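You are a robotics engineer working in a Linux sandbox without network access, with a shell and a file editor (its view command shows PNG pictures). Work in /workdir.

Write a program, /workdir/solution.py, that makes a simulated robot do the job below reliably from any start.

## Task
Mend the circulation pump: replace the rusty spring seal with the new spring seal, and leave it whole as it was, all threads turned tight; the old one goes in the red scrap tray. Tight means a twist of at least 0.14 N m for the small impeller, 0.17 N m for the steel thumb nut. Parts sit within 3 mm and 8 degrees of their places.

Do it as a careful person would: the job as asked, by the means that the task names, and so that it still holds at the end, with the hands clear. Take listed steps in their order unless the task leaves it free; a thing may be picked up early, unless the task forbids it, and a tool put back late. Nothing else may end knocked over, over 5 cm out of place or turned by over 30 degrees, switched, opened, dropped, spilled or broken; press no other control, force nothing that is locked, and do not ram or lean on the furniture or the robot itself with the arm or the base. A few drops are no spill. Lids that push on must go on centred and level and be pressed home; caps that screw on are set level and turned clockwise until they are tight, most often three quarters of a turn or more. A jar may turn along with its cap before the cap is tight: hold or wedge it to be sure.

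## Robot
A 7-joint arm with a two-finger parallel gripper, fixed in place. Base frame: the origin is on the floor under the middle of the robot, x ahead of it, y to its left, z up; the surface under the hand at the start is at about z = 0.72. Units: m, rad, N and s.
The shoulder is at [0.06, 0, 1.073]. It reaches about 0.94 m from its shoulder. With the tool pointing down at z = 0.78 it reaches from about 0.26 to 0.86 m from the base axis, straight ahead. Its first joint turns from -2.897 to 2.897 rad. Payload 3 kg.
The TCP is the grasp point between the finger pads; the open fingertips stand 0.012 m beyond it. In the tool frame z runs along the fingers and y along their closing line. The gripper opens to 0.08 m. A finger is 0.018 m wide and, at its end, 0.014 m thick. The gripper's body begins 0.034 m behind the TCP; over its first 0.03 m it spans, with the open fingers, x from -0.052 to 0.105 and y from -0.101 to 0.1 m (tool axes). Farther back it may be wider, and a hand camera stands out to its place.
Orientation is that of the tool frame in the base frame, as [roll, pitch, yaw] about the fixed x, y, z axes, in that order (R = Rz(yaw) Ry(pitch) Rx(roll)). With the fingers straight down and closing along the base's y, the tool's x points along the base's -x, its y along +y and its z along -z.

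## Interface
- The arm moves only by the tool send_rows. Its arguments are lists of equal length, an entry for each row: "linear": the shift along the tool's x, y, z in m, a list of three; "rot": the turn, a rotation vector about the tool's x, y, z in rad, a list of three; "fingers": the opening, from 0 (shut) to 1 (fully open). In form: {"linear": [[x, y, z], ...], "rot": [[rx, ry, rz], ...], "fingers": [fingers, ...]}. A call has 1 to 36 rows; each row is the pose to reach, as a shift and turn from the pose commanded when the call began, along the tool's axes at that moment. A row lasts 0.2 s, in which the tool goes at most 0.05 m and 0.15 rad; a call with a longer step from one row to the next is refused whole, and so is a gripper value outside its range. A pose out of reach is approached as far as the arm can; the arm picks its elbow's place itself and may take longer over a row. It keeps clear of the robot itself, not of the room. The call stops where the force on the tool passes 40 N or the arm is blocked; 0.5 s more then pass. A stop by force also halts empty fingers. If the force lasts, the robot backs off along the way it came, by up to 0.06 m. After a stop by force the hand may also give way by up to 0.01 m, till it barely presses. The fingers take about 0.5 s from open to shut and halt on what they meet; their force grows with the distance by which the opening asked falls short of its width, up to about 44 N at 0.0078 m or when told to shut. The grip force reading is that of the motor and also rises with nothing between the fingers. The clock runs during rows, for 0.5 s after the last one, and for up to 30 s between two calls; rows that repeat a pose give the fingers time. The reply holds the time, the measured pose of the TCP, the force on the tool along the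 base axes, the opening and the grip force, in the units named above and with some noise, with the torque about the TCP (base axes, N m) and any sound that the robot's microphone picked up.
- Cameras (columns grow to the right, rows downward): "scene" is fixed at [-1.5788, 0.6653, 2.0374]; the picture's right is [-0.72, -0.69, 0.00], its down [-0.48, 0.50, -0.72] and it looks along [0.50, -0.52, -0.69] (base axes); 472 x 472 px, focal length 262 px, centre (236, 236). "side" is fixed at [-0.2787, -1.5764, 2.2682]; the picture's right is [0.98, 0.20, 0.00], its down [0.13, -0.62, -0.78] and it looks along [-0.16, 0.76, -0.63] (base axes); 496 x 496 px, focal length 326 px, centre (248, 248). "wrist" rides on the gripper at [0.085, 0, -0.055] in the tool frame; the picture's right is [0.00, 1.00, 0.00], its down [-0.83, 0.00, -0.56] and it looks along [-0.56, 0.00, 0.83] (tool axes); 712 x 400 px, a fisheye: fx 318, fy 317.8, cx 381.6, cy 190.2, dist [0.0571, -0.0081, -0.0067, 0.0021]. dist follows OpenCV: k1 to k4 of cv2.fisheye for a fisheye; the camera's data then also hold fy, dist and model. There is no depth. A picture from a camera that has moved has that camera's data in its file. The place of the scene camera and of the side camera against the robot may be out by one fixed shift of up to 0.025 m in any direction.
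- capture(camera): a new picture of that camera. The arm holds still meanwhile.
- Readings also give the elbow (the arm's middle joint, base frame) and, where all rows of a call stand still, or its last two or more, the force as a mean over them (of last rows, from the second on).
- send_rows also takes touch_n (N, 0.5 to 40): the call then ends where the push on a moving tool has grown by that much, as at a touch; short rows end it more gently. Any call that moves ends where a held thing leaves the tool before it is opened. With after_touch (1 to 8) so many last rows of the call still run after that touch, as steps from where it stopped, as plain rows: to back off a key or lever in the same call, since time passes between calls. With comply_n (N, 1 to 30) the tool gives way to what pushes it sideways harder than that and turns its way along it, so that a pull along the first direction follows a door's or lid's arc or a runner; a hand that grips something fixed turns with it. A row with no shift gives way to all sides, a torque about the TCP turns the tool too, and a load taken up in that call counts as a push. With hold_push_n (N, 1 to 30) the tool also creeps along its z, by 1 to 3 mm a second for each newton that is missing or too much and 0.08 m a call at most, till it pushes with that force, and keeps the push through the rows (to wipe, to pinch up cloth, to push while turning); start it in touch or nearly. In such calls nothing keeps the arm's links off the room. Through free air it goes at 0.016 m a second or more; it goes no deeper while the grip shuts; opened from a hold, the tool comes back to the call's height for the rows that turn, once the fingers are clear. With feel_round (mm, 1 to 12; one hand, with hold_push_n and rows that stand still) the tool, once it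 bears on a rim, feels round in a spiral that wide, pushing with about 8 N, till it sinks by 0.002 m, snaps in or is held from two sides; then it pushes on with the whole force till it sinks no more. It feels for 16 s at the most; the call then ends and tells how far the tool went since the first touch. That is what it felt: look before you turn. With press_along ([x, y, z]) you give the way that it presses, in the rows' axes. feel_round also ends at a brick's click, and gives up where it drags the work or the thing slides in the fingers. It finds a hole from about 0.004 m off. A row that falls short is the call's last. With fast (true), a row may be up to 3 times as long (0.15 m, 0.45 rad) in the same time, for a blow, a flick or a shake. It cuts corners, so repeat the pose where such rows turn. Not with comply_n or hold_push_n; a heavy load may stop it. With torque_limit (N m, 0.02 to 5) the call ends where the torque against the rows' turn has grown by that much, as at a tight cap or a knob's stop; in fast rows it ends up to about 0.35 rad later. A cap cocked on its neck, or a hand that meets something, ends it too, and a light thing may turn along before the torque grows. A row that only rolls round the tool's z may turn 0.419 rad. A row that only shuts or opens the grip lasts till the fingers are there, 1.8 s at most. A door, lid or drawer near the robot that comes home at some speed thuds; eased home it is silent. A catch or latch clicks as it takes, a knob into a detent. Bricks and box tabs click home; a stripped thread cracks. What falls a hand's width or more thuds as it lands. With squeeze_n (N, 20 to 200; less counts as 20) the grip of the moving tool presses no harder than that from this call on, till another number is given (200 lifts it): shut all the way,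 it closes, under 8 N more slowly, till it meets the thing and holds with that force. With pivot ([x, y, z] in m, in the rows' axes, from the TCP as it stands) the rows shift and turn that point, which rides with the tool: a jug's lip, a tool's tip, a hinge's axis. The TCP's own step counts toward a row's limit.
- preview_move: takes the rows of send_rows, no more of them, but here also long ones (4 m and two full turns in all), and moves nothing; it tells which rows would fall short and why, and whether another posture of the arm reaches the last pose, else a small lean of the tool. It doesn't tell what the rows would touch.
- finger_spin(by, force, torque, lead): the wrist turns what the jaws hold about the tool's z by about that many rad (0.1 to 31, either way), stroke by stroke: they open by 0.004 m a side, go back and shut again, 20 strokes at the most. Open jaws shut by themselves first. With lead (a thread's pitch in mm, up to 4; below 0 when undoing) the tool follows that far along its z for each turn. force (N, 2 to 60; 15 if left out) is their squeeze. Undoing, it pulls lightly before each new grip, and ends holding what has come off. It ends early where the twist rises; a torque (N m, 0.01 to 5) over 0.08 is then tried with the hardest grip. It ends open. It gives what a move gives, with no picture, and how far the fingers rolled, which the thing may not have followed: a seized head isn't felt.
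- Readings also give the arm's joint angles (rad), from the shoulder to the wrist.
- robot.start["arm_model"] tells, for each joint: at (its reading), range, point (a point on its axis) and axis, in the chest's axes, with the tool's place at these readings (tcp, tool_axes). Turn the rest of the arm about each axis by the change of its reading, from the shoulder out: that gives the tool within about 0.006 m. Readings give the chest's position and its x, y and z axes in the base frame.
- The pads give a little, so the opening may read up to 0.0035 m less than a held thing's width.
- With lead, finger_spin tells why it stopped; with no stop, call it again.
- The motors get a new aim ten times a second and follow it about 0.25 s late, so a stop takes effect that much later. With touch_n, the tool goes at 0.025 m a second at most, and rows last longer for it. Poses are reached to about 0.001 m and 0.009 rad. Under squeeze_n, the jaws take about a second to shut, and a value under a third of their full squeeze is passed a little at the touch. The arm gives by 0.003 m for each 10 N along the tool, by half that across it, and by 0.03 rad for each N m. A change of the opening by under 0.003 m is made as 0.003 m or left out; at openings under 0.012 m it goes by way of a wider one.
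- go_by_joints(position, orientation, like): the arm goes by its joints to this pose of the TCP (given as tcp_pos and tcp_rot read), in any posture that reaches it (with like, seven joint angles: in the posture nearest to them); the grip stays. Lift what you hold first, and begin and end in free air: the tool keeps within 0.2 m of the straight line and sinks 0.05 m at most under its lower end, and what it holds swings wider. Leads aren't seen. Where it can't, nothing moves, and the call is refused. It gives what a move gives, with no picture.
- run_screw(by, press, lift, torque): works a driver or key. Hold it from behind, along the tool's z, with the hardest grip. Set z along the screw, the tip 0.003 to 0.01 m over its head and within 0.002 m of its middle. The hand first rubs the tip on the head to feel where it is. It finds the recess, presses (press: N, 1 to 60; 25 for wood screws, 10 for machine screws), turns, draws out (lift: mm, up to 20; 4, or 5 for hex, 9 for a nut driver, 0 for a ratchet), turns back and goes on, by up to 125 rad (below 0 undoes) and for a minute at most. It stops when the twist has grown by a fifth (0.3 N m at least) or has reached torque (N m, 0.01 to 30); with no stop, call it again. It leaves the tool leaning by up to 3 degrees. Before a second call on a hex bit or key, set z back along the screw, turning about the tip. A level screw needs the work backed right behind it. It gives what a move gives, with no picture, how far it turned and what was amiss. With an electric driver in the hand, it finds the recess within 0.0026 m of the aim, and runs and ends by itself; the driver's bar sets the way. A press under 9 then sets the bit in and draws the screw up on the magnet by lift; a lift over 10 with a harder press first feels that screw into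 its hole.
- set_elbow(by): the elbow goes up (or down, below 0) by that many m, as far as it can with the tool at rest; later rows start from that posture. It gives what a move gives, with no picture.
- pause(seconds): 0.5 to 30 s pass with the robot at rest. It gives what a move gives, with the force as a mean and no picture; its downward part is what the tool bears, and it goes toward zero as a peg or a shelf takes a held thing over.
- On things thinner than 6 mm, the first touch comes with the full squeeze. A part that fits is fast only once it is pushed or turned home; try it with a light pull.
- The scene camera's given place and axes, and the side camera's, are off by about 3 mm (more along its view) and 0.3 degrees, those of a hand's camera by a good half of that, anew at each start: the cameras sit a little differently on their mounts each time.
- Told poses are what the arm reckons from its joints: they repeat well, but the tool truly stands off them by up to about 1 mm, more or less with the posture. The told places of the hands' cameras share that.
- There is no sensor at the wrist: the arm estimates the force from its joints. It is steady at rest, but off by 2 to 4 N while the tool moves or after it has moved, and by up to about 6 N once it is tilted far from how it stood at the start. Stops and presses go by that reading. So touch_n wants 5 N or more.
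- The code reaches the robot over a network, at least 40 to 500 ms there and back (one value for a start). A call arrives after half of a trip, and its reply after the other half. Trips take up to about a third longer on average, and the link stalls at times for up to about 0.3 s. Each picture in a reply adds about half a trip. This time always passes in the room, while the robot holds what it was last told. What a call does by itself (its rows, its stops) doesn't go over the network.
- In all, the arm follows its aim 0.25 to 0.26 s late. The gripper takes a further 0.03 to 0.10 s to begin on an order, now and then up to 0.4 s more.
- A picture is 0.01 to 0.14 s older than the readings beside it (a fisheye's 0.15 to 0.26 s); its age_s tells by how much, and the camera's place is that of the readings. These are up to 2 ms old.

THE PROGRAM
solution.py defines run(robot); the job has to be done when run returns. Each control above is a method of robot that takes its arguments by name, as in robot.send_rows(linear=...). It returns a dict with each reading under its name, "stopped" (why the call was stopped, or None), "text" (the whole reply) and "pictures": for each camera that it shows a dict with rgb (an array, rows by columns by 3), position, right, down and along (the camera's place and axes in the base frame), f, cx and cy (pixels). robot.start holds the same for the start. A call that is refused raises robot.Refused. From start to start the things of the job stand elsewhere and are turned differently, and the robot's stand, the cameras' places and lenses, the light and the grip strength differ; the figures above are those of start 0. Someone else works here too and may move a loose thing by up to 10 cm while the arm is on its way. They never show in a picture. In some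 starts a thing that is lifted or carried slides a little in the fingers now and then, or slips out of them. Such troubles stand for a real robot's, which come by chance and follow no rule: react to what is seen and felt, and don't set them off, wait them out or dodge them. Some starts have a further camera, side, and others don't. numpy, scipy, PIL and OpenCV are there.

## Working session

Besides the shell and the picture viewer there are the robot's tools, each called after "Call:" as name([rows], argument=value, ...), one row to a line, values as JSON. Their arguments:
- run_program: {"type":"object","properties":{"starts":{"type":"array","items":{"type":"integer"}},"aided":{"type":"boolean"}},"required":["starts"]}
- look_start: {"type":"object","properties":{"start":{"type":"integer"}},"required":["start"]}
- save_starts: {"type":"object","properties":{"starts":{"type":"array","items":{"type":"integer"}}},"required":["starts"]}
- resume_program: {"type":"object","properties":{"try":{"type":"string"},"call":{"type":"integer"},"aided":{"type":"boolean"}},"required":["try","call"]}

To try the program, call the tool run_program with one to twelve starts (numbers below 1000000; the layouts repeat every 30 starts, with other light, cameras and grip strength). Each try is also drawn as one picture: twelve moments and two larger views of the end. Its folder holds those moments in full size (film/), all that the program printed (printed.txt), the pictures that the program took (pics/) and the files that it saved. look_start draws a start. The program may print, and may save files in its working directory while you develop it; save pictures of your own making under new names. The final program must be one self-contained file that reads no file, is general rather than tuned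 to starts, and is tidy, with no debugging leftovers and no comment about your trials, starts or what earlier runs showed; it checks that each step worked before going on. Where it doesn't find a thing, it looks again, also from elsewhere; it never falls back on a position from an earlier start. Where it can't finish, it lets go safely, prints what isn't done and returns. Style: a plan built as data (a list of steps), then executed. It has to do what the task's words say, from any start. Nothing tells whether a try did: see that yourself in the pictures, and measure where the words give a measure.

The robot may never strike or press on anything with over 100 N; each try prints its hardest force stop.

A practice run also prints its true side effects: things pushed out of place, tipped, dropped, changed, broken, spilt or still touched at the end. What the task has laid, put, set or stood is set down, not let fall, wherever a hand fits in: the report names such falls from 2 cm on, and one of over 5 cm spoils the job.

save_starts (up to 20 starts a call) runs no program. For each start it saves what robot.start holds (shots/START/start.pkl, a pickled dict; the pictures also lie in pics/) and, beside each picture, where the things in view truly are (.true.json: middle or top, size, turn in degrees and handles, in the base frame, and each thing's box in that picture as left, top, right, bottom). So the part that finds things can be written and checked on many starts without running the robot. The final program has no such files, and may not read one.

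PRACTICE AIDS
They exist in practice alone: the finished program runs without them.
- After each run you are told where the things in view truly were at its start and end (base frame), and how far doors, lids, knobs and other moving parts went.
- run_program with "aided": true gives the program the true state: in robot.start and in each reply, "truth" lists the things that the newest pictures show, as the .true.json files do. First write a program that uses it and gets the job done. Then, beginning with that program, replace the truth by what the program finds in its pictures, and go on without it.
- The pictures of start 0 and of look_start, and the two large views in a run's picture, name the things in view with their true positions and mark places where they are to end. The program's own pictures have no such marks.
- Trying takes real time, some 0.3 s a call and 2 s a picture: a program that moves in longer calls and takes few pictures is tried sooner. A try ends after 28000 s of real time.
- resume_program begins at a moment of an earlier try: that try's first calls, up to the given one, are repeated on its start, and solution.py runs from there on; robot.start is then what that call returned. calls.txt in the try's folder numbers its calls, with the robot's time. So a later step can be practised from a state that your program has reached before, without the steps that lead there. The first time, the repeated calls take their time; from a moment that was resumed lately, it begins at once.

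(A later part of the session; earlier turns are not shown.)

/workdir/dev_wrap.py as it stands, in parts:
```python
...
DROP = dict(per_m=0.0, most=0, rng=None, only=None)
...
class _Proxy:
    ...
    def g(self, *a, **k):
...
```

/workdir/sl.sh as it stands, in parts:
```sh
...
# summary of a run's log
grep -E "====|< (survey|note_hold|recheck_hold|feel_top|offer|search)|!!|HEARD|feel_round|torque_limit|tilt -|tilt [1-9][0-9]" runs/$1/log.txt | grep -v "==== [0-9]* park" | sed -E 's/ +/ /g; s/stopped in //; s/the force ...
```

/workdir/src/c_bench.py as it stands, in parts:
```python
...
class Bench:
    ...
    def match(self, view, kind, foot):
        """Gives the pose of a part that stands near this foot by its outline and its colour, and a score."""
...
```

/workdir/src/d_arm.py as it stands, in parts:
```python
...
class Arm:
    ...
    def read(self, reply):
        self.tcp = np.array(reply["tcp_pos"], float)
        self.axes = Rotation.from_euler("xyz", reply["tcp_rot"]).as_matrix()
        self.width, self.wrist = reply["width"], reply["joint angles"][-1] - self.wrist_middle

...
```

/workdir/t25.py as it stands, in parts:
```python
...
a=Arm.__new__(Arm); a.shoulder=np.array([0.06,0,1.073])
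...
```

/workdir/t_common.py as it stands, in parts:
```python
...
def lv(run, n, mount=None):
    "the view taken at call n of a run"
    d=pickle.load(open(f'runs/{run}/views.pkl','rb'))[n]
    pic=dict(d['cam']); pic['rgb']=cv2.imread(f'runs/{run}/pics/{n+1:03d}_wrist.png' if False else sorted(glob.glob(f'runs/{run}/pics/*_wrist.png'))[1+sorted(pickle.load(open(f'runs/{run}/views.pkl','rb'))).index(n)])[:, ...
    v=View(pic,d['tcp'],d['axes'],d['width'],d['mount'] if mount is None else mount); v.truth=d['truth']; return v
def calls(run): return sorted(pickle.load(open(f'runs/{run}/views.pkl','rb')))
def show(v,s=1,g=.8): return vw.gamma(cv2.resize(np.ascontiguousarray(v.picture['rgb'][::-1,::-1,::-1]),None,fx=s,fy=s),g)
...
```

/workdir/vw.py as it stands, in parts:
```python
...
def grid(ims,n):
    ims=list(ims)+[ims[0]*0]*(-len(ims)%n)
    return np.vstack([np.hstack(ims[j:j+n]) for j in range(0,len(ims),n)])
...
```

Call:
run_program(starts=[80,81,82,83,84,85], aided=true)

```text
start 80: the program ran to its end; ended at 1670 s after 681 calls; force stops 0; side effects: we nut1 is still touched; picture: runs/028_start80/film.png
truly, at the start (base frame, m): new spring seal middle [0.366, 0.478, 0.728], turned 20.0 degrees; small pump housing middle [0.623, 0.312, 0.828], turned -45.0 degrees; steel thumb nut middle [0.667, 0.356, 0.847], turned -45.0 degrees; steel thumb nut middle [0.569, 0.325, 0.847], turned -45.0 degrees; steel thumb nut middle [0.636, 0.257, 0.847], turned -45.0 degrees; red scrap tray top [0.545, 0.458, 0.724], turned 62.0 degrees
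truly, at the end (base frame, m): new spring seal middle [0.459, 0.408, 0.728], turned -124.0 degrees; small pump housing middle [0.623, 0.312, 0.828], turned -45.0 degrees; steel thumb nut middle [0.667, 0.356, 0.847], turned -45.0 degrees; steel thumb nut middle [0.399, 0.501, 0.795], turned -93.0 degrees; red scrap tray top [0.545, 0.458, 0.724], turned 62.0 degrees; red scrap tray middle [0.545, 0.458, 0.735], turned 62.0 degrees; pump leaflet middle [0.63, 0.674, 0.853], turned -44.0 degrees
new seal could not tip: the arm has fallen short
new seal ([-52, 184], 0) -> ([-52, 184], 0) 20 calls
left nut ([-64, -107], 90) -> ([-4, 232], 0) 53 calls
new seal ([-90, -157], 90) -> ([-51, 185], 180) 55 calls
again left nut: there is no room for the hand
again left nut: there is no room for the hand
again left nut: there is no room for the hand
again left nut: there is no room for the hand
again left nut: there is no room for the hand
left nut ([11, -176], 180) -> there is no room for the hand 97 calls
left nut ([-100, -167], 90) -> ([-4, 232], 0) 52 calls
new seal ([-84, 222], 90) -> ([-52, 184], 0) 56 calls
left nut could not tip: the arm has fallen short
                   ~~~~^^^^^^^^^^^^^^^^^^^^^
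  File "solution.py", line 1525, in _tip
    m.travel(tcp + m.HOVER * UP, yaw, tilt); arm.lower(tcp[2] - 0.005); m.let_go(); part.fallen = True; arm.rise(tcp[2] + m.HOVER)
    ~~~~~~~~^^^^^^^^^^^^^^^^^^^^^^^^^^^^^^^
  File "solution.py", line 909, in travel
    arm.move(tcp, step=0.035)
    ~~~~~~~~^^^^^^^^^^^^^^^^^
  File "solution.py", line 742, in move
    if self.send(np.c_[(poses[:, :3] - self.aim) @ self.aim_axes, turns, openings], **options):
       ~~~~~~~~~^^^^^^^^^^^^^^^^^^^^^^^^^^^^^^^^^^^^^^^^^^^^^^^^^^^^^^^^^^^^^^^^^^^^^^^^^^^^^^
  File "solution.py", line 721, in send
    raise Setback("the arm has fallen short")
<run_path>.Setback: the arm has fallen short

During handling of the above exception, another exception occurred:

Traceback (most recent call last):
  File "solution.py", line 1494, in run
    if EXPERIMENT: return EXPERIMENT(m)
                          ~~~~~~~~~~^^^
  File "solution.py", line 1540, in _ex
    if m.hold: m.put_aside()
               ~~~~~~~~~~~^^
  File "solution.py", line 1069, in put_aside
    self.set_down(lambda: self.bench.free_spots(part, self.arm.shoulder))
    ~~~~~~~~~~~~~^^^^^^^^^^^^^^^^^^^^^^^^^^^^^^^^^^^^^^^^^^^^^^^^^^^^^^^^
  File "solution.py", line 1451, in g
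    try: r = f(self, *a, **k)
             ~^^^^^^^^^^^^^^^
  File "solution.py", line 1065, in set_down
    raise Setback("there is no place to set a part down")
<run_path>.Setback: there is no place to set a part down

start 81: the program ran to its end; ended at 1403 s after 516 calls; force stops 0; side effects: none; picture: runs/028_start81/film.png
truly, at the start (base frame, m): new spring seal middle [0.517, 0.46, 0.728], turned 151.0 degrees; small pump housing middle [0.588, 0.277, 0.828], turned -45.0 degrees; steel thumb nut middle [0.631, 0.32, 0.847], turned -45.0 degrees; steel thumb nut middle [0.533, 0.289, 0.847], turned -45.0 degrees; steel thumb nut middle [0.601, 0.222, 0.847], turned -45.0 degrees; red scrap tray top [0.268, 0.51, 0.724], turned 105.0 degrees; red scrap tray middle [0.268, 0.51, 0.735], turned 105.0 degrees
truly, at the end (base frame, m): new spring seal middle [0.457, 0.338, 0.728], turned 130.0 degrees; small pump housing middle [0.588, 0.277, 0.828], turned -45.0 degrees; small impeller middle [0.59, 0.279, 0.823], turned -45.0 degrees; steel thumb nut middle [0.631, 0.32, 0.847], turned -45.0 degrees; steel thumb nut middle [0.601, 0.222, 0.847], turned -45.0 degrees; red scrap tray top [0.268, 0.51, 0.724], turned 105.0 degrees; pump leaflet middle [0.665, 0.602, 0.853], turned -45.0 degrees; red scrap tray middle [0.268, 0.51, 0.735], turned 105.0 degrees
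new seal ([14, 215], 90) -> ([-52, 138], 0) 54 calls
left nut could not tip: the part has left the fingers
again left nut: the part has left the fingers
again left nut: there is no room for the hand
again left nut: there is no room for the hand
again left nut: there is no room for the hand
again left nut: there is no room for the hand
left nut ([8, 127], 0) -> there is no room for the hand 38 calls
again new seal: there is no room for the hand
again new seal: there is no room for the hand
again new seal: there is no room for the hand
again new seal: there is no room for the hand
again new seal: there is no room for the hand
new seal ([0, -146], 90) -> there is no room for the hand 15 calls
left nut could not tip: the part has left the fingers
again left nut: there is no room for the hand
again left nut: there is no room for the hand
again left nut: there is no room for the hand
again left nut: there is no room for the hand
again left nut: there is no room for the hand
left nut ([58, 0], 0) -> there is no room for the hand 17 calls
left nut could not tip: there is no room for the hand
again left nut: there is no room for the hand
again left nut: there is no room for the hand
again left nut: there is no room for the hand
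again left nut: there is no room for the hand
again left nut: there is no room for the hand
left nut ([104, 94], 90) -> there is no room for the hand 18 calls
new seal ([111, -172], 90) -> ([-52, 136], 0) 101 calls
left nut could not tip: there is no room for the hand
again left nut: there is no room for the hand
again left nut: there is no room for the hand
again left nut: there is no room for the hand
again left nut: there is no room for the hand
again left nut: there is no room for the hand
left nut ([58, 0], 0) -> there is no room for the hand 14 calls

start 82: the program ran to its end; ended at 260 s after 124 calls; force stops 0; side effects: none; picture: runs/028_start82/film.png
truly, at the start (base frame, m): new spring seal middle [0.43, 0.404, 0.728], turned 98.0 degrees; small pump housing middle [0.588, 0.277, 0.828], turned -45.0 degrees; steel thumb nut middle [0.632, 0.32, 0.847], turned -45.0 degrees; steel thumb nut middle [0.533, 0.289, 0.847], turned -45.0 degrees; red scrap tray top [0.384, 0.566, 0.724], turned -51.0 degrees; red scrap tray middle [0.384, 0.566, 0.735], turned -51.0 degrees
truly, at the end (base frame, m): new spring seal middle [0.457, 0.338, 0.728], turned 88.0 degrees; small pump housing middle [0.588, 0.277, 0.828], turned -45.0 degrees; small impeller middle [0.59, 0.279, 0.823], turned -45.0 degrees; steel thumb nut middle [0.632, 0.32, 0.847], turned -45.0 degrees; steel thumb nut middle [0.536, 0.254, 0.741], turned 173.0 degrees; steel thumb nut middle [0.601, 0.222, 0.847], turned -45.0 degrees; red scrap tray top [0.384, 0.566, 0.724], turned -51.0 degrees; pump leaflet middle [0.683, 0.524, 0.853], turned -42.0 degrees; red scrap tray middle [0.384, 0.566, 0.735], turned -51.0 degrees
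new seal could not tip: the part has left the fingers
new seal ([-34, 117], 0) -> ([-52, 137], 0) 33 calls
left nut could not tip: the part has left the fingers
  ~~~~~~~~~~~^^^^^^^^^^^^^^^^^^^^^^^^^^^^^^^^^^
  File "solution.py", line 907, in travel
    arm.move([*tcp[:2], max(tcp[2], floor)], yaw, tilt, opening, step=0.025 if self.hold else 0.047)
    ~~~~~~~~^^^^^^^^^^^^^^^^^^^^^^^^^^^^^^^^^^^^^^^^^^^^^^^^^^^^^^^^^^^^^^^^^^^^^^^^^^^^^^^^^^^^^^^^
  File "solution.py", line 742, in move
    if self.send(np.c_[(poses[:, :3] - self.aim) @ self.aim_axes, turns, openings], **options):
       ~~~~~~~~~^^^^^^^^^^^^^^^^^^^^^^^^^^^^^^^^^^^^^^^^^^^^^^^^^^^^^^^^^^^^^^^^^^^^^^^^^^^^^^
  File "solution.py", line 718, in send
    raise Slipped("the part has left the fingers")
<run_path>.Slipped: the part has left the fingers

During handling of the above exception, another exception occurred:

Traceback (most recent call last):
  File "solution.py", line 1494, in run
    if EXPERIMENT: return EXPERIMENT(m)
                          ~~~~~~~~~~^^^
  File "solution.py", line 1539, in _ex
    if m.hold and isinstance(e, Slipped): m.note_slip()
                                          ~~~~~~~~~~~^^
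  File "solution.py", line 1451, in g
    try: r = f(self, *a, **k)
             ~^^^^^^^^^^^^^^^
  File "solution.py", line 1009, in note_slip
    self.search(part, where)
    ~~~~~~~~~~~^^^^^^^^^^^^^
  File "solution.py", line 1451, in g
    try: r = f(self, *a, **k)
             ~^^^^^^^^^^^^^^^
  File "solution.py", line 862, in search
    raise Setback("a part is not to be seen on the table")
<run_path>.Setback: a part is not to be seen on the table

start 83: the program ran to its end; ended at 1097 s after 526 calls; force stops 0; side effects: none; picture: runs/028_start83/film.png
truly, at the start (base frame, m): new spring seal middle [0.193, 0.602, 0.728], turned -154.0 degrees; small pump housing middle [0.517, 0.418, 0.828], turned -45.0 degrees; steel thumb nut middle [0.561, 0.462, 0.847], turned -45.0 degrees; steel thumb nut middle [0.463, 0.431, 0.847], turned -45.0 degrees; steel thumb nut middle [0.53, 0.363, 0.847], turned -45.0 degrees; red scrap tray top [0.329, 0.636, 0.724], turned -105.0 degrees; red scrap tray middle [0.329, 0.636, 0.735], turned -105.0 degrees
truly, at the end (base frame, m): small pump housing middle [0.517, 0.418, 0.828], turned -45.0 degrees; steel thumb nut middle [0.437, 0.566, 0.726], turned -119.0 degrees; red scrap tray top [0.329, 0.636, 0.724], turned -105.0 degrees; red scrap tray middle [0.329, 0.636, 0.735], turned -105.0 degrees; pump leaflet middle [0.499, 0.818, 0.853], turned -43.0 degrees
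new seal could not tip: the part has left the fingers
new seal ([-67, -151], 0) -> ([-65, -128], 0) 18 calls
left nut could not tip: the part has left the fingers
left nut ([9, 115], 0) -> ([44, 148], 0) 20 calls
again new seal: there is no room for the hand
again new seal: there is no room for the hand
again new seal: there is no room for the hand
again new seal: there is no room for the hand
again new seal: there is no room for the hand
new seal ([21, -96], 90) -> there is no room for the hand 15 calls
left nut ([23, 114], 180) -> None 41 calls
left nut ([-73, -108], 90) -> ([45, 160], 0) 49 calls
new seal could not tip: there is no room for the hand
new seal ([21, -96], 90) -> ([-65, -128], 0) 68 calls
again left nut: the part has left the fingers
again left nut: the part has left the fingers
left nut ([32, -102], 180) -> ([45, 162], 0) 54 calls

start 84: the program ran to its end; ended at 1200 s after 496 calls; force stops 0; side effects: none; picture: runs/028_start84/film.png
truly, at the start (base frame, m): new spring seal middle [0.407, 0.409, 0.728], turned 59.0 degrees; small pump housing middle [0.588, 0.277, 0.828], turned -45.0 degrees; steel thumb nut middle [0.631, 0.32, 0.847], turned -45.0 degrees; steel thumb nut middle [0.533, 0.289, 0.847], turned -45.0 degrees; steel thumb nut middle [0.601, 0.222, 0.847], turned -45.0 degrees; red scrap tray top [0.477, 0.482, 0.724], turned -44.0 degrees
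truly, at the end (base frame, m): new spring seal middle [0.432, 0.398, 0.728], turned 89.0 degrees; small pump housing middle [0.588, 0.277, 0.828], turned -45.0 degrees; steel thumb nut middle [0.457, 0.338, 0.726], turned -46.0 degrees; red scrap tray top [0.477, 0.482, 0.724], turned -44.0 degrees; red scrap tray middle [0.477, 0.482, 0.735], turned -44.0 degrees; pump leaflet middle [0.629, 0.597, 0.853], turned -47.0 degrees
again new seal: there is no room for the hand
again new seal: there is no room for the hand
again new seal: there is no room for the hand
again new seal: there is no room for the hand
again new seal: there is no room for the hand
new seal ([-66, -105], 90) -> there is no room for the hand 3 calls
left nut ([-38, -119], 90) -> ([-51, 137], 0) 75 calls
new seal could not tip: there is no room for the hand
again new seal: there is no room for the hand
again new seal: there is no room for the hand
again new seal: there is no room for the hand
again new seal: there is no room for the hand
again new seal: there is no room for the hand
new seal ([-76, -82], 90) -> there is no room for the hand 18 calls
left nut ([-88, 148], 180) -> None 21 calls
left nut ([-113, -75], 0) -> ([-52, 136], 0) 21 calls
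new seal could not tip: there is no room for the hand
new seal ([-74, -86], 90) -> ([-27, 196], 0) 56 calls
left nut ([-87, 181], 180) -> ([-52, 136], 0) 56 calls

start 85: the program ran to its end; ended at 463 s after 188 calls; force stops 0; side effects: none; picture: runs/028_start85/film.png
truly, at the start (base frame, m): new spring seal middle [0.387, 0.509, 0.728], turned -124.0 degrees; small pump housing middle [0.553, 0.453, 0.828], turned -45.0 degrees; small impeller middle [0.555, 0.456, 0.823], turned -45.0 degrees; steel thumb nut middle [0.596, 0.497, 0.847], turned -45.0 degrees; steel thumb nut middle [0.498, 0.466, 0.847], turned -45.0 degrees; steel thumb nut middle [0.565, 0.399, 0.847], turned -45.0 degrees; red scrap tray top [0.417, 0.665, 0.724], turned -78.0 degrees
truly, at the end (base frame, m): new spring seal middle [0.593, 0.319, 0.732], turned 178.0 degrees; small pump housing middle [0.553, 0.453, 0.828], turned -45.0 degrees; small impeller middle [0.555, 0.456, 0.823], turned -45.0 degrees; steel thumb nut middle [0.596, 0.497, 0.847], turned -45.0 degrees; steel thumb nut middle [0.414, 0.524, 0.726], turned 59.0 degrees; steel thumb nut middle [0.565, 0.399, 0.847], turned -45.0 degrees; red scrap tray top [0.417, 0.665, 0.724], turned -78.0 degrees; red scrap tray middle [0.417, 0.665, 0.735], turned -78.0 degrees; pump leaflet middle [0.642, 0.735, 0.853], turned -48.0 degrees
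again new seal: there is no room for the hand
again new seal: there is no room for the hand
again new seal: there is no room for the hand
again new seal: there is no room for the hand
again new seal: there is no room for the hand
new seal ([-70, -123], 90) -> there is no room for the hand 15 calls
left nut could not tip: the arm has fallen short
left nut ([-44, 184], 90) -> ([-51, 148], 0) 47 calls
new seal could not tip: a part is not to be seen on the table
Traceback (most recent call last):
  File "solution.py", line 1494, in run
    if EXPERIMENT: return EXPERIMENT(m)
                          ~~~~~~~~~~^^^
  File "solution.py", line 1541, in _ex
    was = truth(part); where = part.pose; n0 = _S["n"]; _log(f"==== right {name} {was}")
  File "solution.py", line 1531, in truth
    t = min((t for t in _S["truth"] if key in t["name"] and "centre" in t), key=lambda t: apart(t["centre"], part.pose), default=None)
  File "solution.py", line 1531, in <lambda>
    t = min((t for t in _S["truth"] if key in t["name"] and "centre" in t), key=lambda t: apart(t["centre"], part.pose), default=None)
                                                                                          ~~~~~^^^^^^^^^^^^^^^^^^^^^^^^
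  File "solution.py", line 155, in apart
    return np.linalg.norm(np.asarray(a)[..., :2] - np.asarray(b)[..., :2], axis=-1)
                                                   ~~~~~~~~~~~~~^^^^^^^^^
IndexError: too many indices for array: array is 0-dimensional, but 1 were indexed
```

```bash
cd /workdir && for s in 81 82 83; do echo == $s; grep -n -B4 -E "^ *[0-9]+ +[0-9.]+ +\. .*(left the tool)|Slipped" runs/028_start$s/log.txt | grep -vE "picture|review|!! (set_down|pick_up)|> choose" | sed -E 's/ +/ /g; s/stopped in //' | cut -c1-170 | head -40; done
```

```text
== 81
210- 131 296.7 > set_down left nut
212- 131 296.7 < choose_hand uv [20.0,148.0,0.0] yaw -147 tilt 0
213- 132 298.0 . 2r d[0.0,-0.0,-18.5] rz0.00 f17 -> [533.4,289.4,894.3] w23.9 g32 F[0, 0, -2] Tz0.01 J7 -2.05
214: 133 299.7 . 6r d[59.1,-97.8,-0.0] rz-0.52 f17 -> [500.6,397.8,893.7] w16.9 g0 F[0, -1, -1] Tz-0.07 J7 -2.39 STOP row 6: the held thing left the tool; the commanded p
--
267- 158 358.8 < note_hold True offset [0.1,0.0,15.8] seen [0.0,0.6,15.8] turn -45.5 est-true [0.4,-0.5,0.3] tilt 0 yaw -174.0
268- 158 358.8 > set_down left nut
270- 158 358.8 < choose_hand uv [32.0,148.0,0.0] yaw 27 tilt 0
271: 159 360.6 . 3r d[-0.0,-0.0,-86.5] rz-0.00 f17 -> [582.2,435.1,822.9] w16.9 g0 F[-2, -1, 0] Tz0.09 J7 0.82 STOP row 3: the held thing left the tool; the commanded pos
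--
502- 258 628.0 < choose_hand uv [-40.0,148.0,0.0] yaw 60 tilt 0
503- 259 629.8 . 2r d[0.1,0.1,-0.1] rz0.00 f17 -> [457.5,355.3,795.8] w21.8 g18 F[-1, -1, 0] Tz0.17 J7 0.05
504- 260 632.7 . 11r d[-0.0,-0.0,46.9] rz0.00 f17 {'touch_n': 6.0} -> [457.7,355.5,749.0] w21.8 g19 F[0, 0, 0] Tz0.02 J7 0.11
505- 261 634.2 . 14r d[-0.0,-0.0,18.0] rz-0.00 f17 {'touch_n': 6.0} -> [457.1,355.7,748.9] w18.7 g19 F[-2, -2, 4] Tz-0.16 J7 0.11 STOP row 4: the force on the tool change
== 82
63- 40 63.9 . 1r d[0.0,0.0,0.0] rz0.00 f15 -> [458.5,338.7,737.8] w22.1 g45 F[-1, 1, -1] Tz0.09 J7 0.35
65- 40 63.9 < choose_hand uv [92.0,-140.0,0.0] yaw 38 tilt 28
66- 41 65.6 . 5r d[127.7,0.0,-99.8] rz0.00 f15 -> [457.3,338.1,900.0] w21.9 g44 F[1, 0, -3] Tz0.01 J7 0.02
67: 42 66.8 . 17r d[191.2,-24.6,244.9] rz1.38 f15 -> [514.6,321.0,899.5] w15.0 g0 F[1, 1, 1] Tz0.15 J7 -0.35 STOP row 4: the held thing left the tool; the commanded pose 
--
178- 107 200.8 > set_down left nut
180- 107 200.8 < choose_hand uv [20.0,148.0,0.0] yaw 122 tilt 0
181- 108 201.9 . 2r d[0.0,0.0,-2.6] rz-0.00 f17 -> [534.2,288.3,878.7] w23.8 g45 F[0, -1, -2] Tz-0.11 J7 -2.09
182: 109 203.2 . 6r d[-0.9,-113.8,0.0] rz0.52 f17 -> [510.2,366.4,878.6] w16.8 g0 F[1, -2, -1] Tz0.13 J7 -1.59 STOP row 4: the held thing left the tool; the commanded pos
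== 83
64- 39 65.0 < choose_hand uv [8.0,-104.0,0.0] yaw 106 tilt 28
65- 40 66.5 . 4r d[93.4,0.0,-72.9] rz-0.00 f15 -> [565.6,285.2,855.6] w22.0 g32 F[-2, 2, -2] Tz0.05 J7 1.39
66- 41 70.5 . 17r d[13.2,33.8,16.9] rz-1.70 f15 -> [583.3,321.8,856.1] w22.0 g31 F[-1, 0, 1] Tz-0.04 J7 0.31
67: 42 71.6 . 16r d[-34.2,6.6,-5.8] rz-1.72 f15 -> [587.0,327.5,856.1] w14.1 g0 F[1, -1, -1] Tz0.03 J7 -0.05 STOP row 4: the held thing left the tool; the commanded pose 
--
171- 106 205.2 . 1r d[0.0,0.0,0.0] rz0.00 f17 -> [437.0,565.0,737.2] w23.9 g32 F[1, -1, 4] Tz-0.14 J7 -2.46
173- 106 205.2 < choose_hand uv [-4.0,124.0,0.0] yaw 134 tilt -52
174- 107 206.7 . 4r d[-49.4,-0.0,-93.0] rz-0.00 f17 -> [437.0,565.3,843.2] w23.9 g32 F[2, -1, 1] Tz-0.17 J7 -2.46
175: 108 210.8 . 17r d[-52.5,8.9,28.1] rz1.37 f17 -> [429.7,505.5,842.8] w16.0 g0 F[0, -1, -1] Tz0.14 J7 -0.01 STOP row 17: the held thing left the tool; the commanded po
--
944- 490 1025.9 > set_down left nut
946- 490 1025.9 < choose_hand uv [-52.0,364.0,0.0] yaw 165 tilt -52
947- 491 1027.7 . 5r d[-76.0,0.0,-142.9] rz-0.00 f17 -> [615.6,370.5,899.0] w23.6 g32 F[0, 1, 0] Tz0.10 J7 -1.40
948: 492 1030.9 . 20r d[-411.9,85.0,219.1] rz-1.38 f17 -> [347.0,555.9,898.8] w15.6 g0 F[-1, -1, -2] Tz0.11 J7 -0.81 STOP row 14: the held thing left the tool; the comman
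--
973- 503 1056.1 < note_hold True offset [0.1,0.0,15.4] seen [2.0,1.2,15.4] turn 65.8 est-true [-1.0,2.6,0.2] tilt 180 yaw -7.0
974- 503 1056.1 > set_down left nut
976- 503 1056.1 < choose_hand uv [44.0,148.0,0.0] yaw -99 tilt 0
977: 504 1057.4 . 3r d[0.0,-0.0,-86.5] rz-0.00 f17 -> [552.3,550.6,822.5] w16.3 g0 F[0, 2, -1] Tz0.06 J7 2.48 STOP row 3: the held thing left the tool; the commanded pose
```

```bash
cd /workdir && for s in 80 85; do echo == $s; grep -E "out of reach|< choose_hand.*tilt (-52|-40|28)" runs/028_start$s/log.txt | grep -B1 "out of reach" | sed -E 's/ +/ /g; s/out of reach, approached as far as the arm can//; s/\(1 is at the shoulder\)//g' | cut -c1-230 | head -14; done
```

```text
== 80
 33 50.3 < choose_hand uv [-51.2,184.2,0.0] yaw 178 tilt -52
 36 62.4 . 12r d[-40.9,0.1,32.0] rz-0.00 f33 {'touch_n': 6.0} -> [459.5,409.3,756.5] w33.0 g0 F[0, 4, 4] Tz-0.47 J7 -0.56 [': row 10 (row 10: joint 5 at its end ; short by 0.006 m and 0.0 rad)']
--
 550 1379.8 < choose_hand uv [-51.2,184.1,0.0] yaw -177 tilt -52
 553 1387.2 . 7r d[-6.3,-0.0,4.9] rz-0.00 f33 {'touch_n': 6.0} -> [460.2,408.7,743.1] w33.0 g0 F[1, 2, 4] Tz-0.03 J7 -1.11 [': row 4 (row 4: joint 2, 5 at its end ; short by 0.004 m and 0.017 rad)']
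 554 1388.2 < choose_hand uv [-88.0,232.0,0.0] yaw -87 tilt 28
 556 1393.5 . 18r d[-23.0,-50.1,-26.3] rz-1.64 f15 -> [404.3,416.8,832.3] w21.6 g38 F[0, 0, 1] Tz0.20 J7 -2.86 [': row 17 (row 17: joint 7 at its end ; short by 0.003 m and 0.105 rad)']
--
 639 1574.8 < choose_hand uv [-28.0,268.0,0.0] yaw -87 tilt 28
 642 1582.3 . 12r d[-3.1,-19.6,-0.5] rz-1.20 f17 -> [417.4,483.3,827.5] w23.7 g38 F[1, -2, 1] Tz0.16 J7 -2.86 [': row 11 (row 11: joint 7 at its end ; short by 0.001 m and 0.122 rad)']
 643 1583.1 . 2r d[14.1,-0.1,26.7] rz-0.03 f17 -> [416.7,483.8,816.3] w23.7 g38 F[1, -1, 1] Tz0.29 J7 -2.86 [': row 1 (row 1: joint 7 at its end ; short by 0.019 m and 0.017 rad)']
== 85
 105 242.4 < choose_hand uv [-88.0,160.0,0.0] yaw -12 tilt 28
 107 248.8 . 14r d[-11.8,-7.0,-15.0] rz-1.36 f17 -> [395.8,515.8,853.9] w23.8 g34 F[-1, 0, -1] Tz-0.05 J7 -2.86 [': row 13 (row 13: joint 2, 7 at its end ; short by 0.001 m and 0.14 rad)']
 108 249.7 . 13r d[5.6,-16.5,0.9] rz-1.33 f17 -> [394.4,516.0,853.7] w23.8 g34 F[-1, 0, 0] Tz-0.07 J7 -2.86 [': row 1 (row 1: joint 2, 7 at its end ; short by 0.0 m and 0.105 rad)']
```

```bash
cd /workdir && cat > t29.py <<'E'
import glob,re
for f in sorted(glob.glob('runs/*/log.txt')):
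    r=f.split('/')[1]
    if int(r[:3])<19: continue
    L=open(f).read().split('\n')
    if any(' DROP' in l for l in L): continue
    slips=[]; held=0; t0=0; grips=0; prev=False; slides=[]
    for l in L:
        m=re.match(r'\s*(\d+)\s+([\d.]+)\s+\. \d+r d\[(.*?)\].* w([\d.]+) g(\d+)',l)
        if m:
            t=float(m[2]); d=sum(float(x)**2 for x in m[3].split(','))**.5 if m[3] else 0
            if prev and d>15: held+=t-t0; grips+=1
            if 'left the tool' in l: slips.append(int(m[1]))
            prev=int(m[5])>10 and float(m[4])>5; t0=t
    print(r,f'moves {grips} t {held:.0f}',slips or '',end=' | ' )
E
python3 t29.py | fold -w 220
```

```text
019_start12 moves 0 t 0  | 019_start13 moves 0 t 0  | 019_start15 moves 0 t 0  | 019_start17 moves 0 t 0  | 019_start2 moves 0 t 0  | 019_start21 moves 0 t 0  | 019_start25 moves 0 t 0  | 019_start29 moves 0 t 0  | 019_s
tart3 moves 0 t 0  | 019_start7 moves 0 t 0  | 019_start8 moves 0 t 0  | 019_start9 moves 0 t 0  | 020_start0 moves 0 t 0  | 020_start18 moves 0 t 0  | 020_start20 moves 0 t 0  | 020_start22 moves 0 t 0  | 021_start1 mov
es 0 t 0  | 021_start22 moves 0 t 0  | 021_start28 moves 0 t 0  | 021_start5 moves 0 t 0  | 022_start1 moves 64 t 177  | 022_start10 moves 71 t 169  | 022_start14 moves 62 t 168  | 022_start15 moves 65 t 163  | 022_start
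18 moves 62 t 162  | 022_start2 moves 62 t 174  | 022_start20 moves 64 t 158 [390] | 022_start22 moves 64 t 159  | 022_start23 moves 40 t 97 [105] | 022_start26 moves 67 t 173  | 022_start4 moves 69 t 178  | 022_start6 m
oves 61 t 152  | 023_start23 moves 59 t 152  | 023_start30 moves 60 t 171  | 023_start33 moves 61 t 161  | 023_start35 moves 58 t 157 [124] | 023_start37 moves 64 t 161  | 023_start38 moves 58 t 153 [86] | 023_start39 mo
ves 60 t 165  | 023_start41 moves 62 t 163  | 023_start42 moves 61 t 166  | 023_start43 moves 61 t 148  | 023_start46 moves 70 t 187  | 023_start47 moves 57 t 141  | 024_start62 moves 0 t 0 [43] | 025_start72 moves 46 t 
128  | 025_start73 moves 6 t 13 [45] | 025_start74 moves 43 t 109  | 025_start75 moves 42 t 108  | 026_start76 moves 13 t 26  | 026_start77 moves 5 t 12  | 026_start78 moves 11 t 22 [70] | 026_start79 moves 88 t 234  | 0
28_start80 moves 138 t 344  | 028_start81 moves 61 t 146 [133, 159] | 028_start82 moves 14 t 29 [42, 109] | 028_start83 moves 98 t 235 [42, 108, 492, 504] | 028_start84 moves 102 t 267  | 028_start85 moves 34 t 84  | 
```

```bash
cd /workdir && python3 - <<'E'
from t_common import *
r='028_start82'; cs=calls(r)[-7:]; ims=[show(lv(r,c),0.75) for c in cs]
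for c in cs: print(c,[(t['name'][-9:],t['centre'],t['tilt']) for t in lv(r,c).truth if 'nut' in t['name'] and t['centre'][2]<0.8])
cv2.imwrite('v/a.png',vw.grid(ims,3))
E
sed -n 495,530p runs/028_start81/log.txt | sed -E 's/ +/ /g' | cut -c1-200; grep -n -E "==== |Cramped|< search" runs/028_start81/log.txt | sed -E 's/ +/ /g' | cut -c1-160 | awk '!/Cramped/ || !(c++%10)' | head -40
```

```text
112 [('thumb nut', [0.536, 0.254, 0.741], 90)]
114 [('thumb nut', [0.536, 0.254, 0.741], 90)]
116 [('thumb nut', [0.536, 0.254, 0.741], 90)]
118 [('thumb nut', [0.536, 0.254, 0.741], 90)]
120 [('thumb nut', [0.536, 0.254, 0.741], 90)]
122 []
124 [('thumb nut', [0.536, 0.254, 0.741], 90)]
 254 620.9 < choose_hand uv [-40.0,148.0,0.0] yaw 60 tilt 0
 255 623.0 . 5r d[0.0,0.0,-158.5] rz0.00 f17 -> [693.6,176.7,894.7] w22.1 g20 F[-1, -1, -1] Tz-0.16 J7 -0.56
 256 626.4 . 13r d[-233.7,182.0,0.2] rz0.00 f17 -> [457.3,355.0,894.5] w22.1 g19 F[0, -1, 0] Tz-0.03 J7 -0.12
 257 628.0 . 4r d[0.0,-0.0,98.3] rz0.00 f17 -> [457.5,355.4,795.7] w22.1 g19 F[-2, -1, 0] Tz0.16 J7 0.05
 258 628.0 picture
 258 628.0 > review 
 258 628.0 > choose_hand left nut
 258 628.0 < choose_hand uv [-40.0,148.0,0.0] yaw 60 tilt 0
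 259 629.8 . 2r d[0.1,0.1,-0.1] rz0.00 f17 -> [457.5,355.3,795.8] w21.8 g18 F[-1, -1, 0] Tz0.17 J7 0.05
 260 632.7 . 11r d[-0.0,-0.0,46.9] rz0.00 f17 {'touch_n': 6.0} -> [457.7,355.5,749.0] w21.8 g19 F[0, 0, 0] Tz0.02 J7 0.11
 261 634.2 . 14r d[-0.0,-0.0,18.0] rz-0.00 f17 {'touch_n': 6.0} -> [457.1,355.7,748.9] w18.7 g19 F[-2, -2, 4] Tz-0.16 J7 0.11 STOP stopped in row 4: the force on the tool changed by as much as was ask
 261 634.2 !! set_down: Slipped the part has left the fingers
 261 634.2 > note_slip left nut
 262 635.4 . 2r d[0.0,0.0,-20.0] rz-0.00 f35 -> [457.4,355.2,766.6] w34.6 g0 F[-1, 0, -1] Tz0.05 J7 0.09
 262 635.4 > search left nut
 263 636.8 . 3r d[-0.0,0.0,-69.3] rz0.00 f35 -> [457.1,355.1,835.6] w34.6 g0 F[-1, 0, 0] Tz-0.03 J7 -0.01
 264 639.5 . 10r d[-0.7,0.1,-103.3] rz1.04 f35 -> [456.6,356.1,938.8] w34.6 g0 F[0, -1, -2] Tz0.09 J7 0.85
 265 639.5 picture
 265 639.5 > review 
 266 646.1 . 2r d[-18.7,11.1,-6.3] rz0.00 f35 -> [462.8,377.3,939.3] w34.6 g0 F[-1, -2, -1] Tz-0.23 J7 0.88
 267 646.1 picture
 267 646.1 > review 
 267 646.1 < review left nut [-34.5,141.9,13.0][ -1. 180.] est-true [-131.4,-64.4,18.3] tilt 90 yaw -138.0
 268 655.7 . 7r d[0.0,-280.0,-0.4] rz0.00 f35 -> [661.4,178.6,939.8] w34.6 g0 F[-2, -1, -1] Tz-0.02 J7 0.47
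 269 655.7 picture
 269 655.7 > review 
 270 664.6 . 12r d[-0.3,480.3,-0.0] rz0.00 f35 -> [321.8,519.4,938.6] w34.6 g0 F[-1, -2, -1] Tz0.00 J7 1.20
 271 664.6 picture
 271 664.6 > review 
 271 664.6 < review left nut [-33.4,143.2,0.0] est-true [-131.5,-62.7,5.3] tilt 90 yaw -138.0
 272 675.5 . 12r d[-38.0,-260.0,-12.0] rz1.24 f35 -> [533.4,364.6,940.6] w34.6 g0 F[-1, -1, -2] Tz-0.09 J7 1.79
 273 675.5 picture
 273 675.5 > review 
 273 675.5 < review left nut [-36.2,145.2,13.0][ -4. 180.] est-true [-135.0,-63.2,18.3] tilt 90 yaw -138.0
 274 687.8 . 22r d[-166.0,-48.3,-51.2] rz-2.48 f35 -> [661.1,236.7,940.9] w34.6 g0 F[-2, 0, 0] Tz0.01 J7 -0.48
 275 687.8 picture
19: 15 25.5 ==== tip new seal 0
76: 48 86.4 ==== right new seal ([14, 215], 90)
102: 63 136.3 < search [11.7,221.4,11.3][332. 90.] est-true [-6.1,2.5,16.6] tilt 90 yaw -117.0
178: 102 220.4 ==== tip left nut 0
224: 137 308.5 < search [7.4,125.8,0.0][-1.] est-true [0.6,-1.0,0.3] tilt 0 yaw -172.0
225: 137 308.5 ==== right left nut ([8, 127], 0)
231: 139 315.4 < search [6.8,126.3,0.0][10.] est-true [-0.2,-1.1,0.3] tilt 0 yaw -172.0
303: 175 417.6 < search [103.7,100.3,12.4][319. 90.] est-true [-38.4,103.1,-108.3] tilt 0 yaw -45.0
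306: 175 417.6 !! choose_hand: Cramped there is no room for the hand
320: 175 417.6 ==== tip new seal 0
374: 205 476.6 ==== right new seal ([0, -146], 90)
398: 220 531.1 < search [-42.7,-28.9,18.3][222. 90.] est-true [-113.2,52.3,20.6] tilt 90 yaw -168.0
405: 220 531.1 !! choose_hand: Cramped there is no room for the hand
419: 220 531.1 ==== tip left nut 1
428: 224 549.3 < search [0.6,-149.5,0.0][-12.] est-true [95.8,-48.1,-120.7] tilt 0 yaw -45.0
440: 230 567.9 < search [1.0,-149.4,0.0][12.] est-true [96.0,-47.8,-120.7] tilt 0 yaw -45.0
535: 277 696.8 < search [-34.4,144.5,0.0][-12.] est-true [-167.2,36.5,-120.7] tilt 0 yaw -45.0
536: 277 696.8 ==== right left nut ([58, 0], 0)
551: 285 730.9 < search [-33.1,143.6,0.0][-4.] est-true [-131.6,-62.2,5.3] tilt 90 yaw -138.0
564: 291 752.6 < search [108.3,86.9,0.0][-1.] est-true [8.4,-2.1,5.3] tilt 90 yaw -138.0
577: 294 762.2 !! choose_hand: Cramped there is no room for the hand
591: 294 762.2 ==== tip left nut 0
605: 301 784.5 < search [-33.9,143.4,0.0][-8.] est-true [-132.0,-62.9,5.3] tilt 90 yaw -138.0
617: 307 806.7 < search [109.1,87.5,0.0][-9.] est-true [8.5,-1.1,5.3] tilt 90 yaw -138.0
628: 310 815.8 ==== right left nut ([104, 94], 90)
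654: 325 879.3 < search [-33.8,144.5,0.0][-12.] est-true [-166.7,37.0,-120.7] tilt 0 yaw -45.0
664: 328 890.5 !! choose_hand: Cramped there is no room for the hand
682: 328 890.5 ==== tip new seal 0
706: 341 951.1 < search [-32.0,151.4,11.3][287. 90.] est-true [-3.4,6.0,11.6] tilt 90 yaw -165.0
791: 388 1042.2 ==== right new seal ([111, -172], 90)
815: 403 1100.6 < search [118.7,-169.4,11.3][252. 90.] est-true [3.2,7.4,16.6] tilt 90 yaw 162.0
997: 489 1281.8 ==== tip left nut 1
1023: 502 1336.0 < search [103.8,99.8,12.4][318. 90.] est-true [-37.9,102.9,-108.3] tilt 0 yaw -45.0
1025: 502 1336.0 !! choose_hand: Cramped there is no room for the hand
1027: 502 1336.0 ==== right left nut ([58, 0], 0)
1055: 516 1403.0 < search [104.5,100.3,12.4][316. 90.] est-true [-37.8,103.8,-108.3] tilt 0 yaw -45.0
1074: 516 1403.0 !! choose_hand: Cramped there is no room for the hand
```

View /workdir/v/a.png

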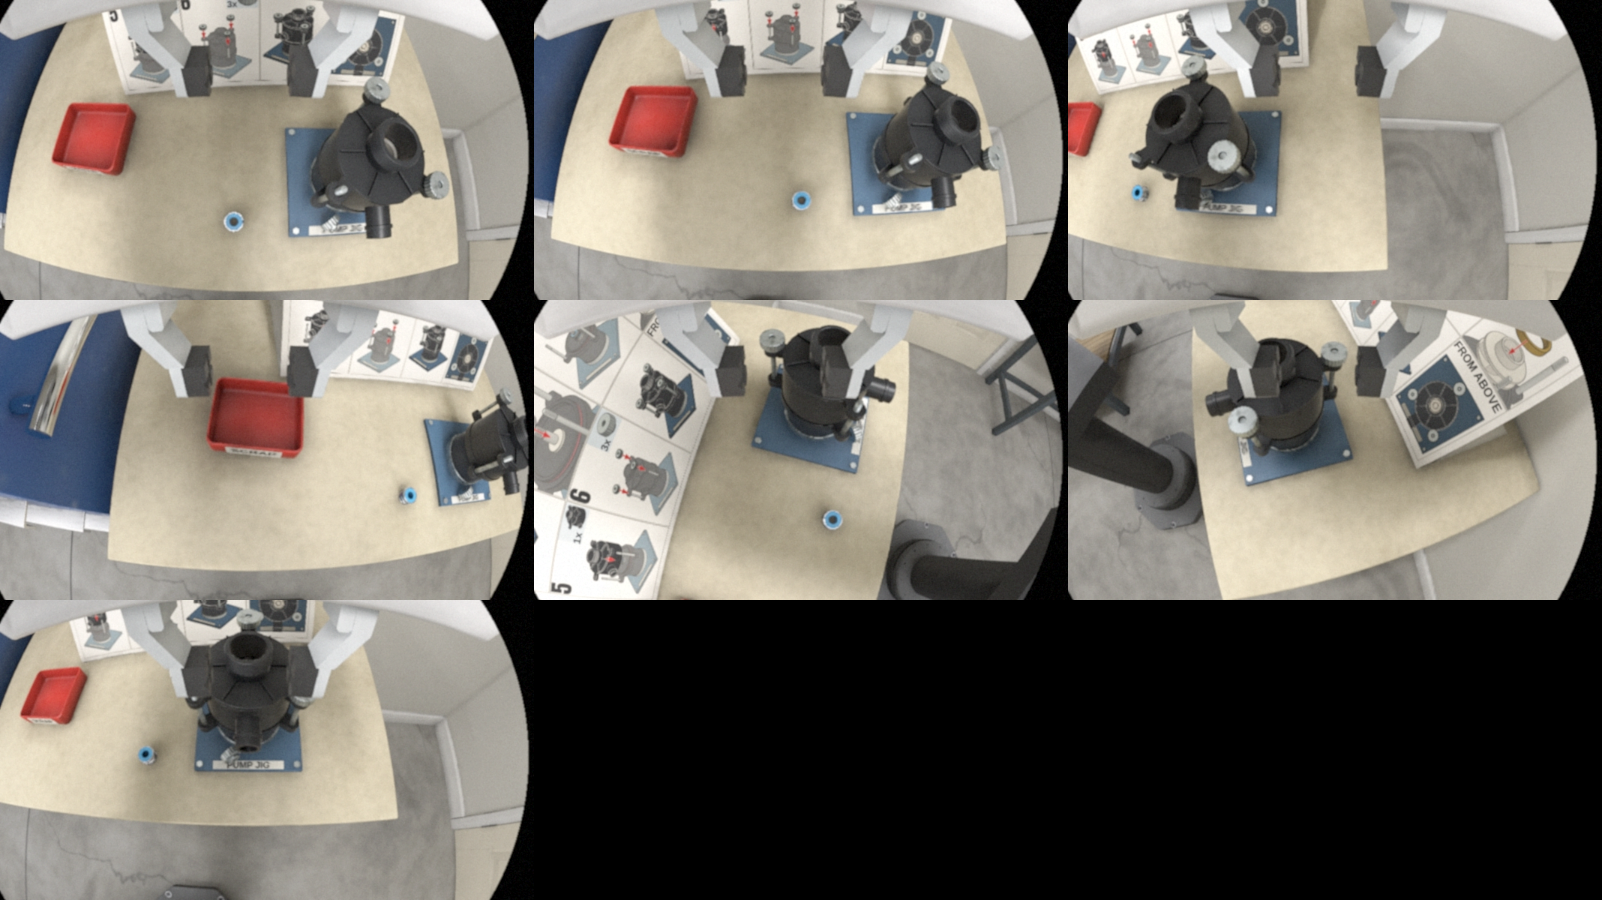

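```bash
cd /workdir && awk '$1>=636' runs/028_start80/log.txt | grep -vE "picture|review|> choose" | sed -E 's/ +/ /g; s/out of reach, approached as far as the arm can//; s/\(1 is at the shoulder\)//g' | cut -c1-200 | head -30; echo; awk '$1>=104 && $1<=112' runs/028_start85/log.txt | grep -vE "picture|review|> choose" | sed -E 's/ +/ /g; s/out of reach, approached as far as the arm can//; s/\(1 is at the shoulder\)//g' | cut -c1-200 | head -30;  grep -E "==== |Cramped|< search" runs/028_start80/log.txt | sed -E 's/ +/ /g' | cut -c1-160 | sed -n 8,22p
```

```text
 636 1568.3 . 9r d[-0.4,0.0,-1.7] rz-0.10 f35 -> [458.8,475.3,797.2] w35.1 g0 F[0, 1, 4] Tz-0.05 J7 0.06
 637 1571.3 . 12r d[-40.9,-0.0,32.0] rz-0.00 f35 {'touch_n': 6.0} -> [459.2,475.9,745.6] w35.1 g0 F[2, 1, 4] Tz0.01 J7 0.11
 638 1573.3 . 7r d[-6.3,-0.0,4.9] rz0.00 f35 {'touch_n': 6.0} -> [459.2,475.8,737.6] w35.1 g0 F[2, 1, 5] Tz-0.06 J7 0.11
 639 1574.8 . 1r d[0.0,0.0,0.0] rz0.00 f17 -> [459.3,475.7,737.4] w23.9 g38 F[2, 1, 5] Tz-0.08 J7 0.11
 639 1574.8 < choose_hand uv [-28.0,268.0,0.0] yaw -87 tilt 28
 640 1576.1 . 3r d[71.0,0.0,-55.5] rz0.00 f17 -> [458.8,475.5,827.6] w23.7 g38 F[1, 0, 3] Tz-0.02 J7 0.03
 641 1579.4 . 13r d[-14.4,0.2,-18.5] rz-1.25 f17 -> [435.6,479.9,827.6] w23.7 g39 F[1, 1, 0] Tz0.03 J7 -1.95
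 642 1582.3 . 12r d[-3.1,-19.6,-0.5] rz-1.20 f17 -> [417.4,483.3,827.5] w23.7 g38 F[1, -2, 1] Tz0.16 J7 -2.86 [': row 11 (row 11: joint 7 at its end ; short by 0.001 m and 0.122 rad)']
 643 1583.1 . 2r d[14.1,-0.1,26.7] rz-0.03 f17 -> [416.7,483.8,816.3] w23.7 g38 F[1, -1, 1] Tz0.29 J7 -2.86 [': row 1 (row 1: joint 7 at its end ; short by 0.019 m and 0.017 rad)']
 643 1583.1 > set_down left nut
 643 1583.1 < choose_hand uv [-28.0,256.0,0.0] yaw 12 tilt 28
 644 1587.7 . 19r d[-1.3,0.3,11.6] rz2.11 f17 -> [420.9,479.2,806.8] w23.7 g38 F[0, -1, -2] Tz0.07 J7 -0.95
 645 1591.8 . 18r d[7.6,3.7,6.1] rz1.87 f17 -> [425.1,475.8,797.8] w23.7 g38 F[0, 2, 3] Tz-0.13 J7 1.89
 646 1591.8 < choose_hand uv [-28.0,328.0,0.0] yaw -93 tilt 28
 647 1593.3 . 2r d[-13.2,-0.0,-24.8] rz0.00 f17 -> [424.8,475.4,825.8] w23.7 g38 F[1, 2, 1] Tz0.06 J7 1.85
 648 1597.8 . 19r d[-7.0,37.2,3.7] rz-2.07 f17 -> [397.6,502.2,825.1] w23.7 g38 F[-1, -1, -2] Tz0.00 J7 -1.13
 649 1602.0 . 18r d[-16.5,-28.4,8.8] rz-1.86 f17 -> [374.2,526.4,825.7] w23.7 g37 F[1, -2, 1] Tz0.19 J7 -2.80
 650 1603.0 . 2r d[13.4,0.0,24.9] rz-0.00 f17 -> [374.0,526.4,797.3] w23.7 g38 F[1, -1, 1] Tz0.22 J7 -2.80
 651 1603.0 < choose_hand uv [-28.0,256.0,0.0] yaw 12 tilt 28
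 652 1604.5 . 2r d[-13.3,0.0,-25.0] rz0.00 f17 -> [374.2,526.0,825.4] w23.7 g38 F[1, -2, 0] Tz0.19 J7 -2.81
 653 1608.9 . 19r d[-33.4,2.0,17.7] rz2.07 f17 -> [400.4,500.1,825.2] w23.7 g38 F[-1, 0, 0] Tz0.24 J7 -0.91
 654 1613.1 . 18r d[22.1,22.8,-11.8] rz1.86 f17 -> [424.2,475.8,825.6] w23.7 g38 F[0, 2, 2] Tz0.09 J7 1.85
 655 1614.1 . 2r d[13.2,-0.2,25.0] rz0.00 f17 -> [424.5,476.3,797.1] w23.7 g38 F[0, 1, 2] Tz0.11 J7 1.90
 656 1614.1 < choose_hand uv [-28.0,316.0,0.0] yaw -93 tilt 28
 657 1615.5 . 2r d[-13.3,-0.0,-25.0] rz-0.00 f17 -> [425.2,475.9,825.8] w23.7 g38 F[1, 1, 0] Tz-0.03 J7 1.85
 658 1619.9 . 19r d[-5.7,30.9,3.1] rz-2.07 f17 -> [402.8,497.9,825.3] w23.7 g38 F[1, 0, -1] Tz0.13 J7 -1.13
 659 1624.1 . 18r d[-13.8,-23.6,7.3] rz-1.86 f17 -> [382.7,518.0,826.0] w23.7 g38 F[1, -2, 1] Tz0.22 J7 -2.82
 660 1625.1 . 2r d[13.4,-0.0,25.0] rz-0.00 f17 -> [382.3,518.2,797.2] w23.7 g38 F[1, -1, 2] Tz0.15 J7 -2.80
 661 1625.1 < choose_hand uv [-28.0,256.0,0.0] yaw 12 tilt 28
 662 1626.5 . 2r d[-13.3,0.0,-25.0] rz-0.00 f17 -> [382.8,518.1,825.7] w23.7 g38 F[0, -1, 1] Tz0.19 J7 -2.82

 104 240.8 . 7r d[-6.3,0.0,4.9] rz0.00 f35 {'touch_n': 6.0} -> [413.3,523.9,737.3] w34.8 g0 F[-4, -1, 0] Tz0.04 J7 0.40
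 105 242.4 . 1r d[0.0,0.0,0.0] rz0.00 f17 -> [413.3,523.9,737.0] w23.8 g34 F[-4, 0, 1] Tz-0.06 J7 0.41
 105 242.4 < choose_hand uv [-88.0,160.0,0.0] yaw -12 tilt 28
 106 243.9 . 4r d[91.5,-0.0,-71.5] rz0.00 f17 -> [413.0,524.4,853.7] w23.8 g34 F[-4, 0, -2] Tz0.01 J7 0.32
 107 248.8 . 14r d[-11.8,-7.0,-15.0] rz-1.36 f17 -> [395.8,515.8,853.9] w23.8 g34 F[-1, 0, -1] Tz-0.05 J7 -2.86 [': row 13 (row 13: joint 2, 7 at its end ; short by 0.001 m and 0.14 rad)']
 108 249.7 . 13r d[5.6,-16.5,0.9] rz-1.33 f17 -> [394.4,516.0,853.7] w23.8 g34 F[-1, 0, 0] Tz-0.07 J7 -2.86 [': row 1 (row 1: joint 2, 7 at its end ; short by 0.0 m and 0.105 rad)']
 108 249.7 > set_down left nut
 108 249.7 < choose_hand uv [-52.0,184.0,0.0] yaw 4 tilt 28
 109 254.2 . 19r d[14.6,6.8,6.8] rz2.29 f17 -> [390.7,532.6,850.9] w23.8 g35 F[1, 0, 0] Tz-0.06 J7 -0.60
 110 258.7 . 19r d[-4.6,-15.5,3.5] rz2.07 f17 -> [388.3,548.3,847.5] w23.8 g34 F[-3, -1, -1] Tz0.02 J7 2.02
 111 259.9 . 3r d[23.7,0.2,44.7] rz0.00 f17 -> [388.0,549.3,797.3] w23.8 g34 F[-4, 0, 0] Tz-0.03 J7 2.07
 112 259.9 < choose_hand uv [-52.0,184.0,0.0] yaw 4 tilt 28
 185 386.8 ==== right new seal ([-90, -157], 90)
 200 438.1 < search [-90.5,-149.0,11.3][317. 90.] est-true [-5.9,5.1,15.7] tilt 90 yaw 48.0
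 240 516.7 ==== tip left nut 1
 285 599.4 ==== right left nut ([11, -176], 180)
 289 609.3 < search [9.9,-176.0,0.0][-10.] est-true [-0.8,-1.1,0.4] tilt 180 yaw -56.0
 337 734.1 < search [4.6,209.6,12.4][153. 90.] est-true [9.9,-5.1,17.8] tilt 90 yaw 62.0
 358 816.2 < search [3.4,210.0,12.4][149. 90.] est-true [8.7,-5.7,17.8] tilt 90 yaw 62.0
 377 895.3 < search [2.7,209.5,12.4][147. 90.] est-true [8.6,-6.5,17.8] tilt 90 yaw 62.0
 382 912.3 !! choose_hand: Cramped there is no room for the hand
 382 912.3 !! pick_up: Cramped there is no room for the hand
 382 912.3 !! choose_hand: Cramped there is no room for the hand
 382 912.3 !! pick_up: Cramped there is no room for the hand
 382 912.3 !! choose_hand: Cramped there is no room for the hand
 382 912.3 !! pick_up: Cramped there is no room for the hand
 382 912.3 !! choose_hand: Cramped there is no room for the hand
```

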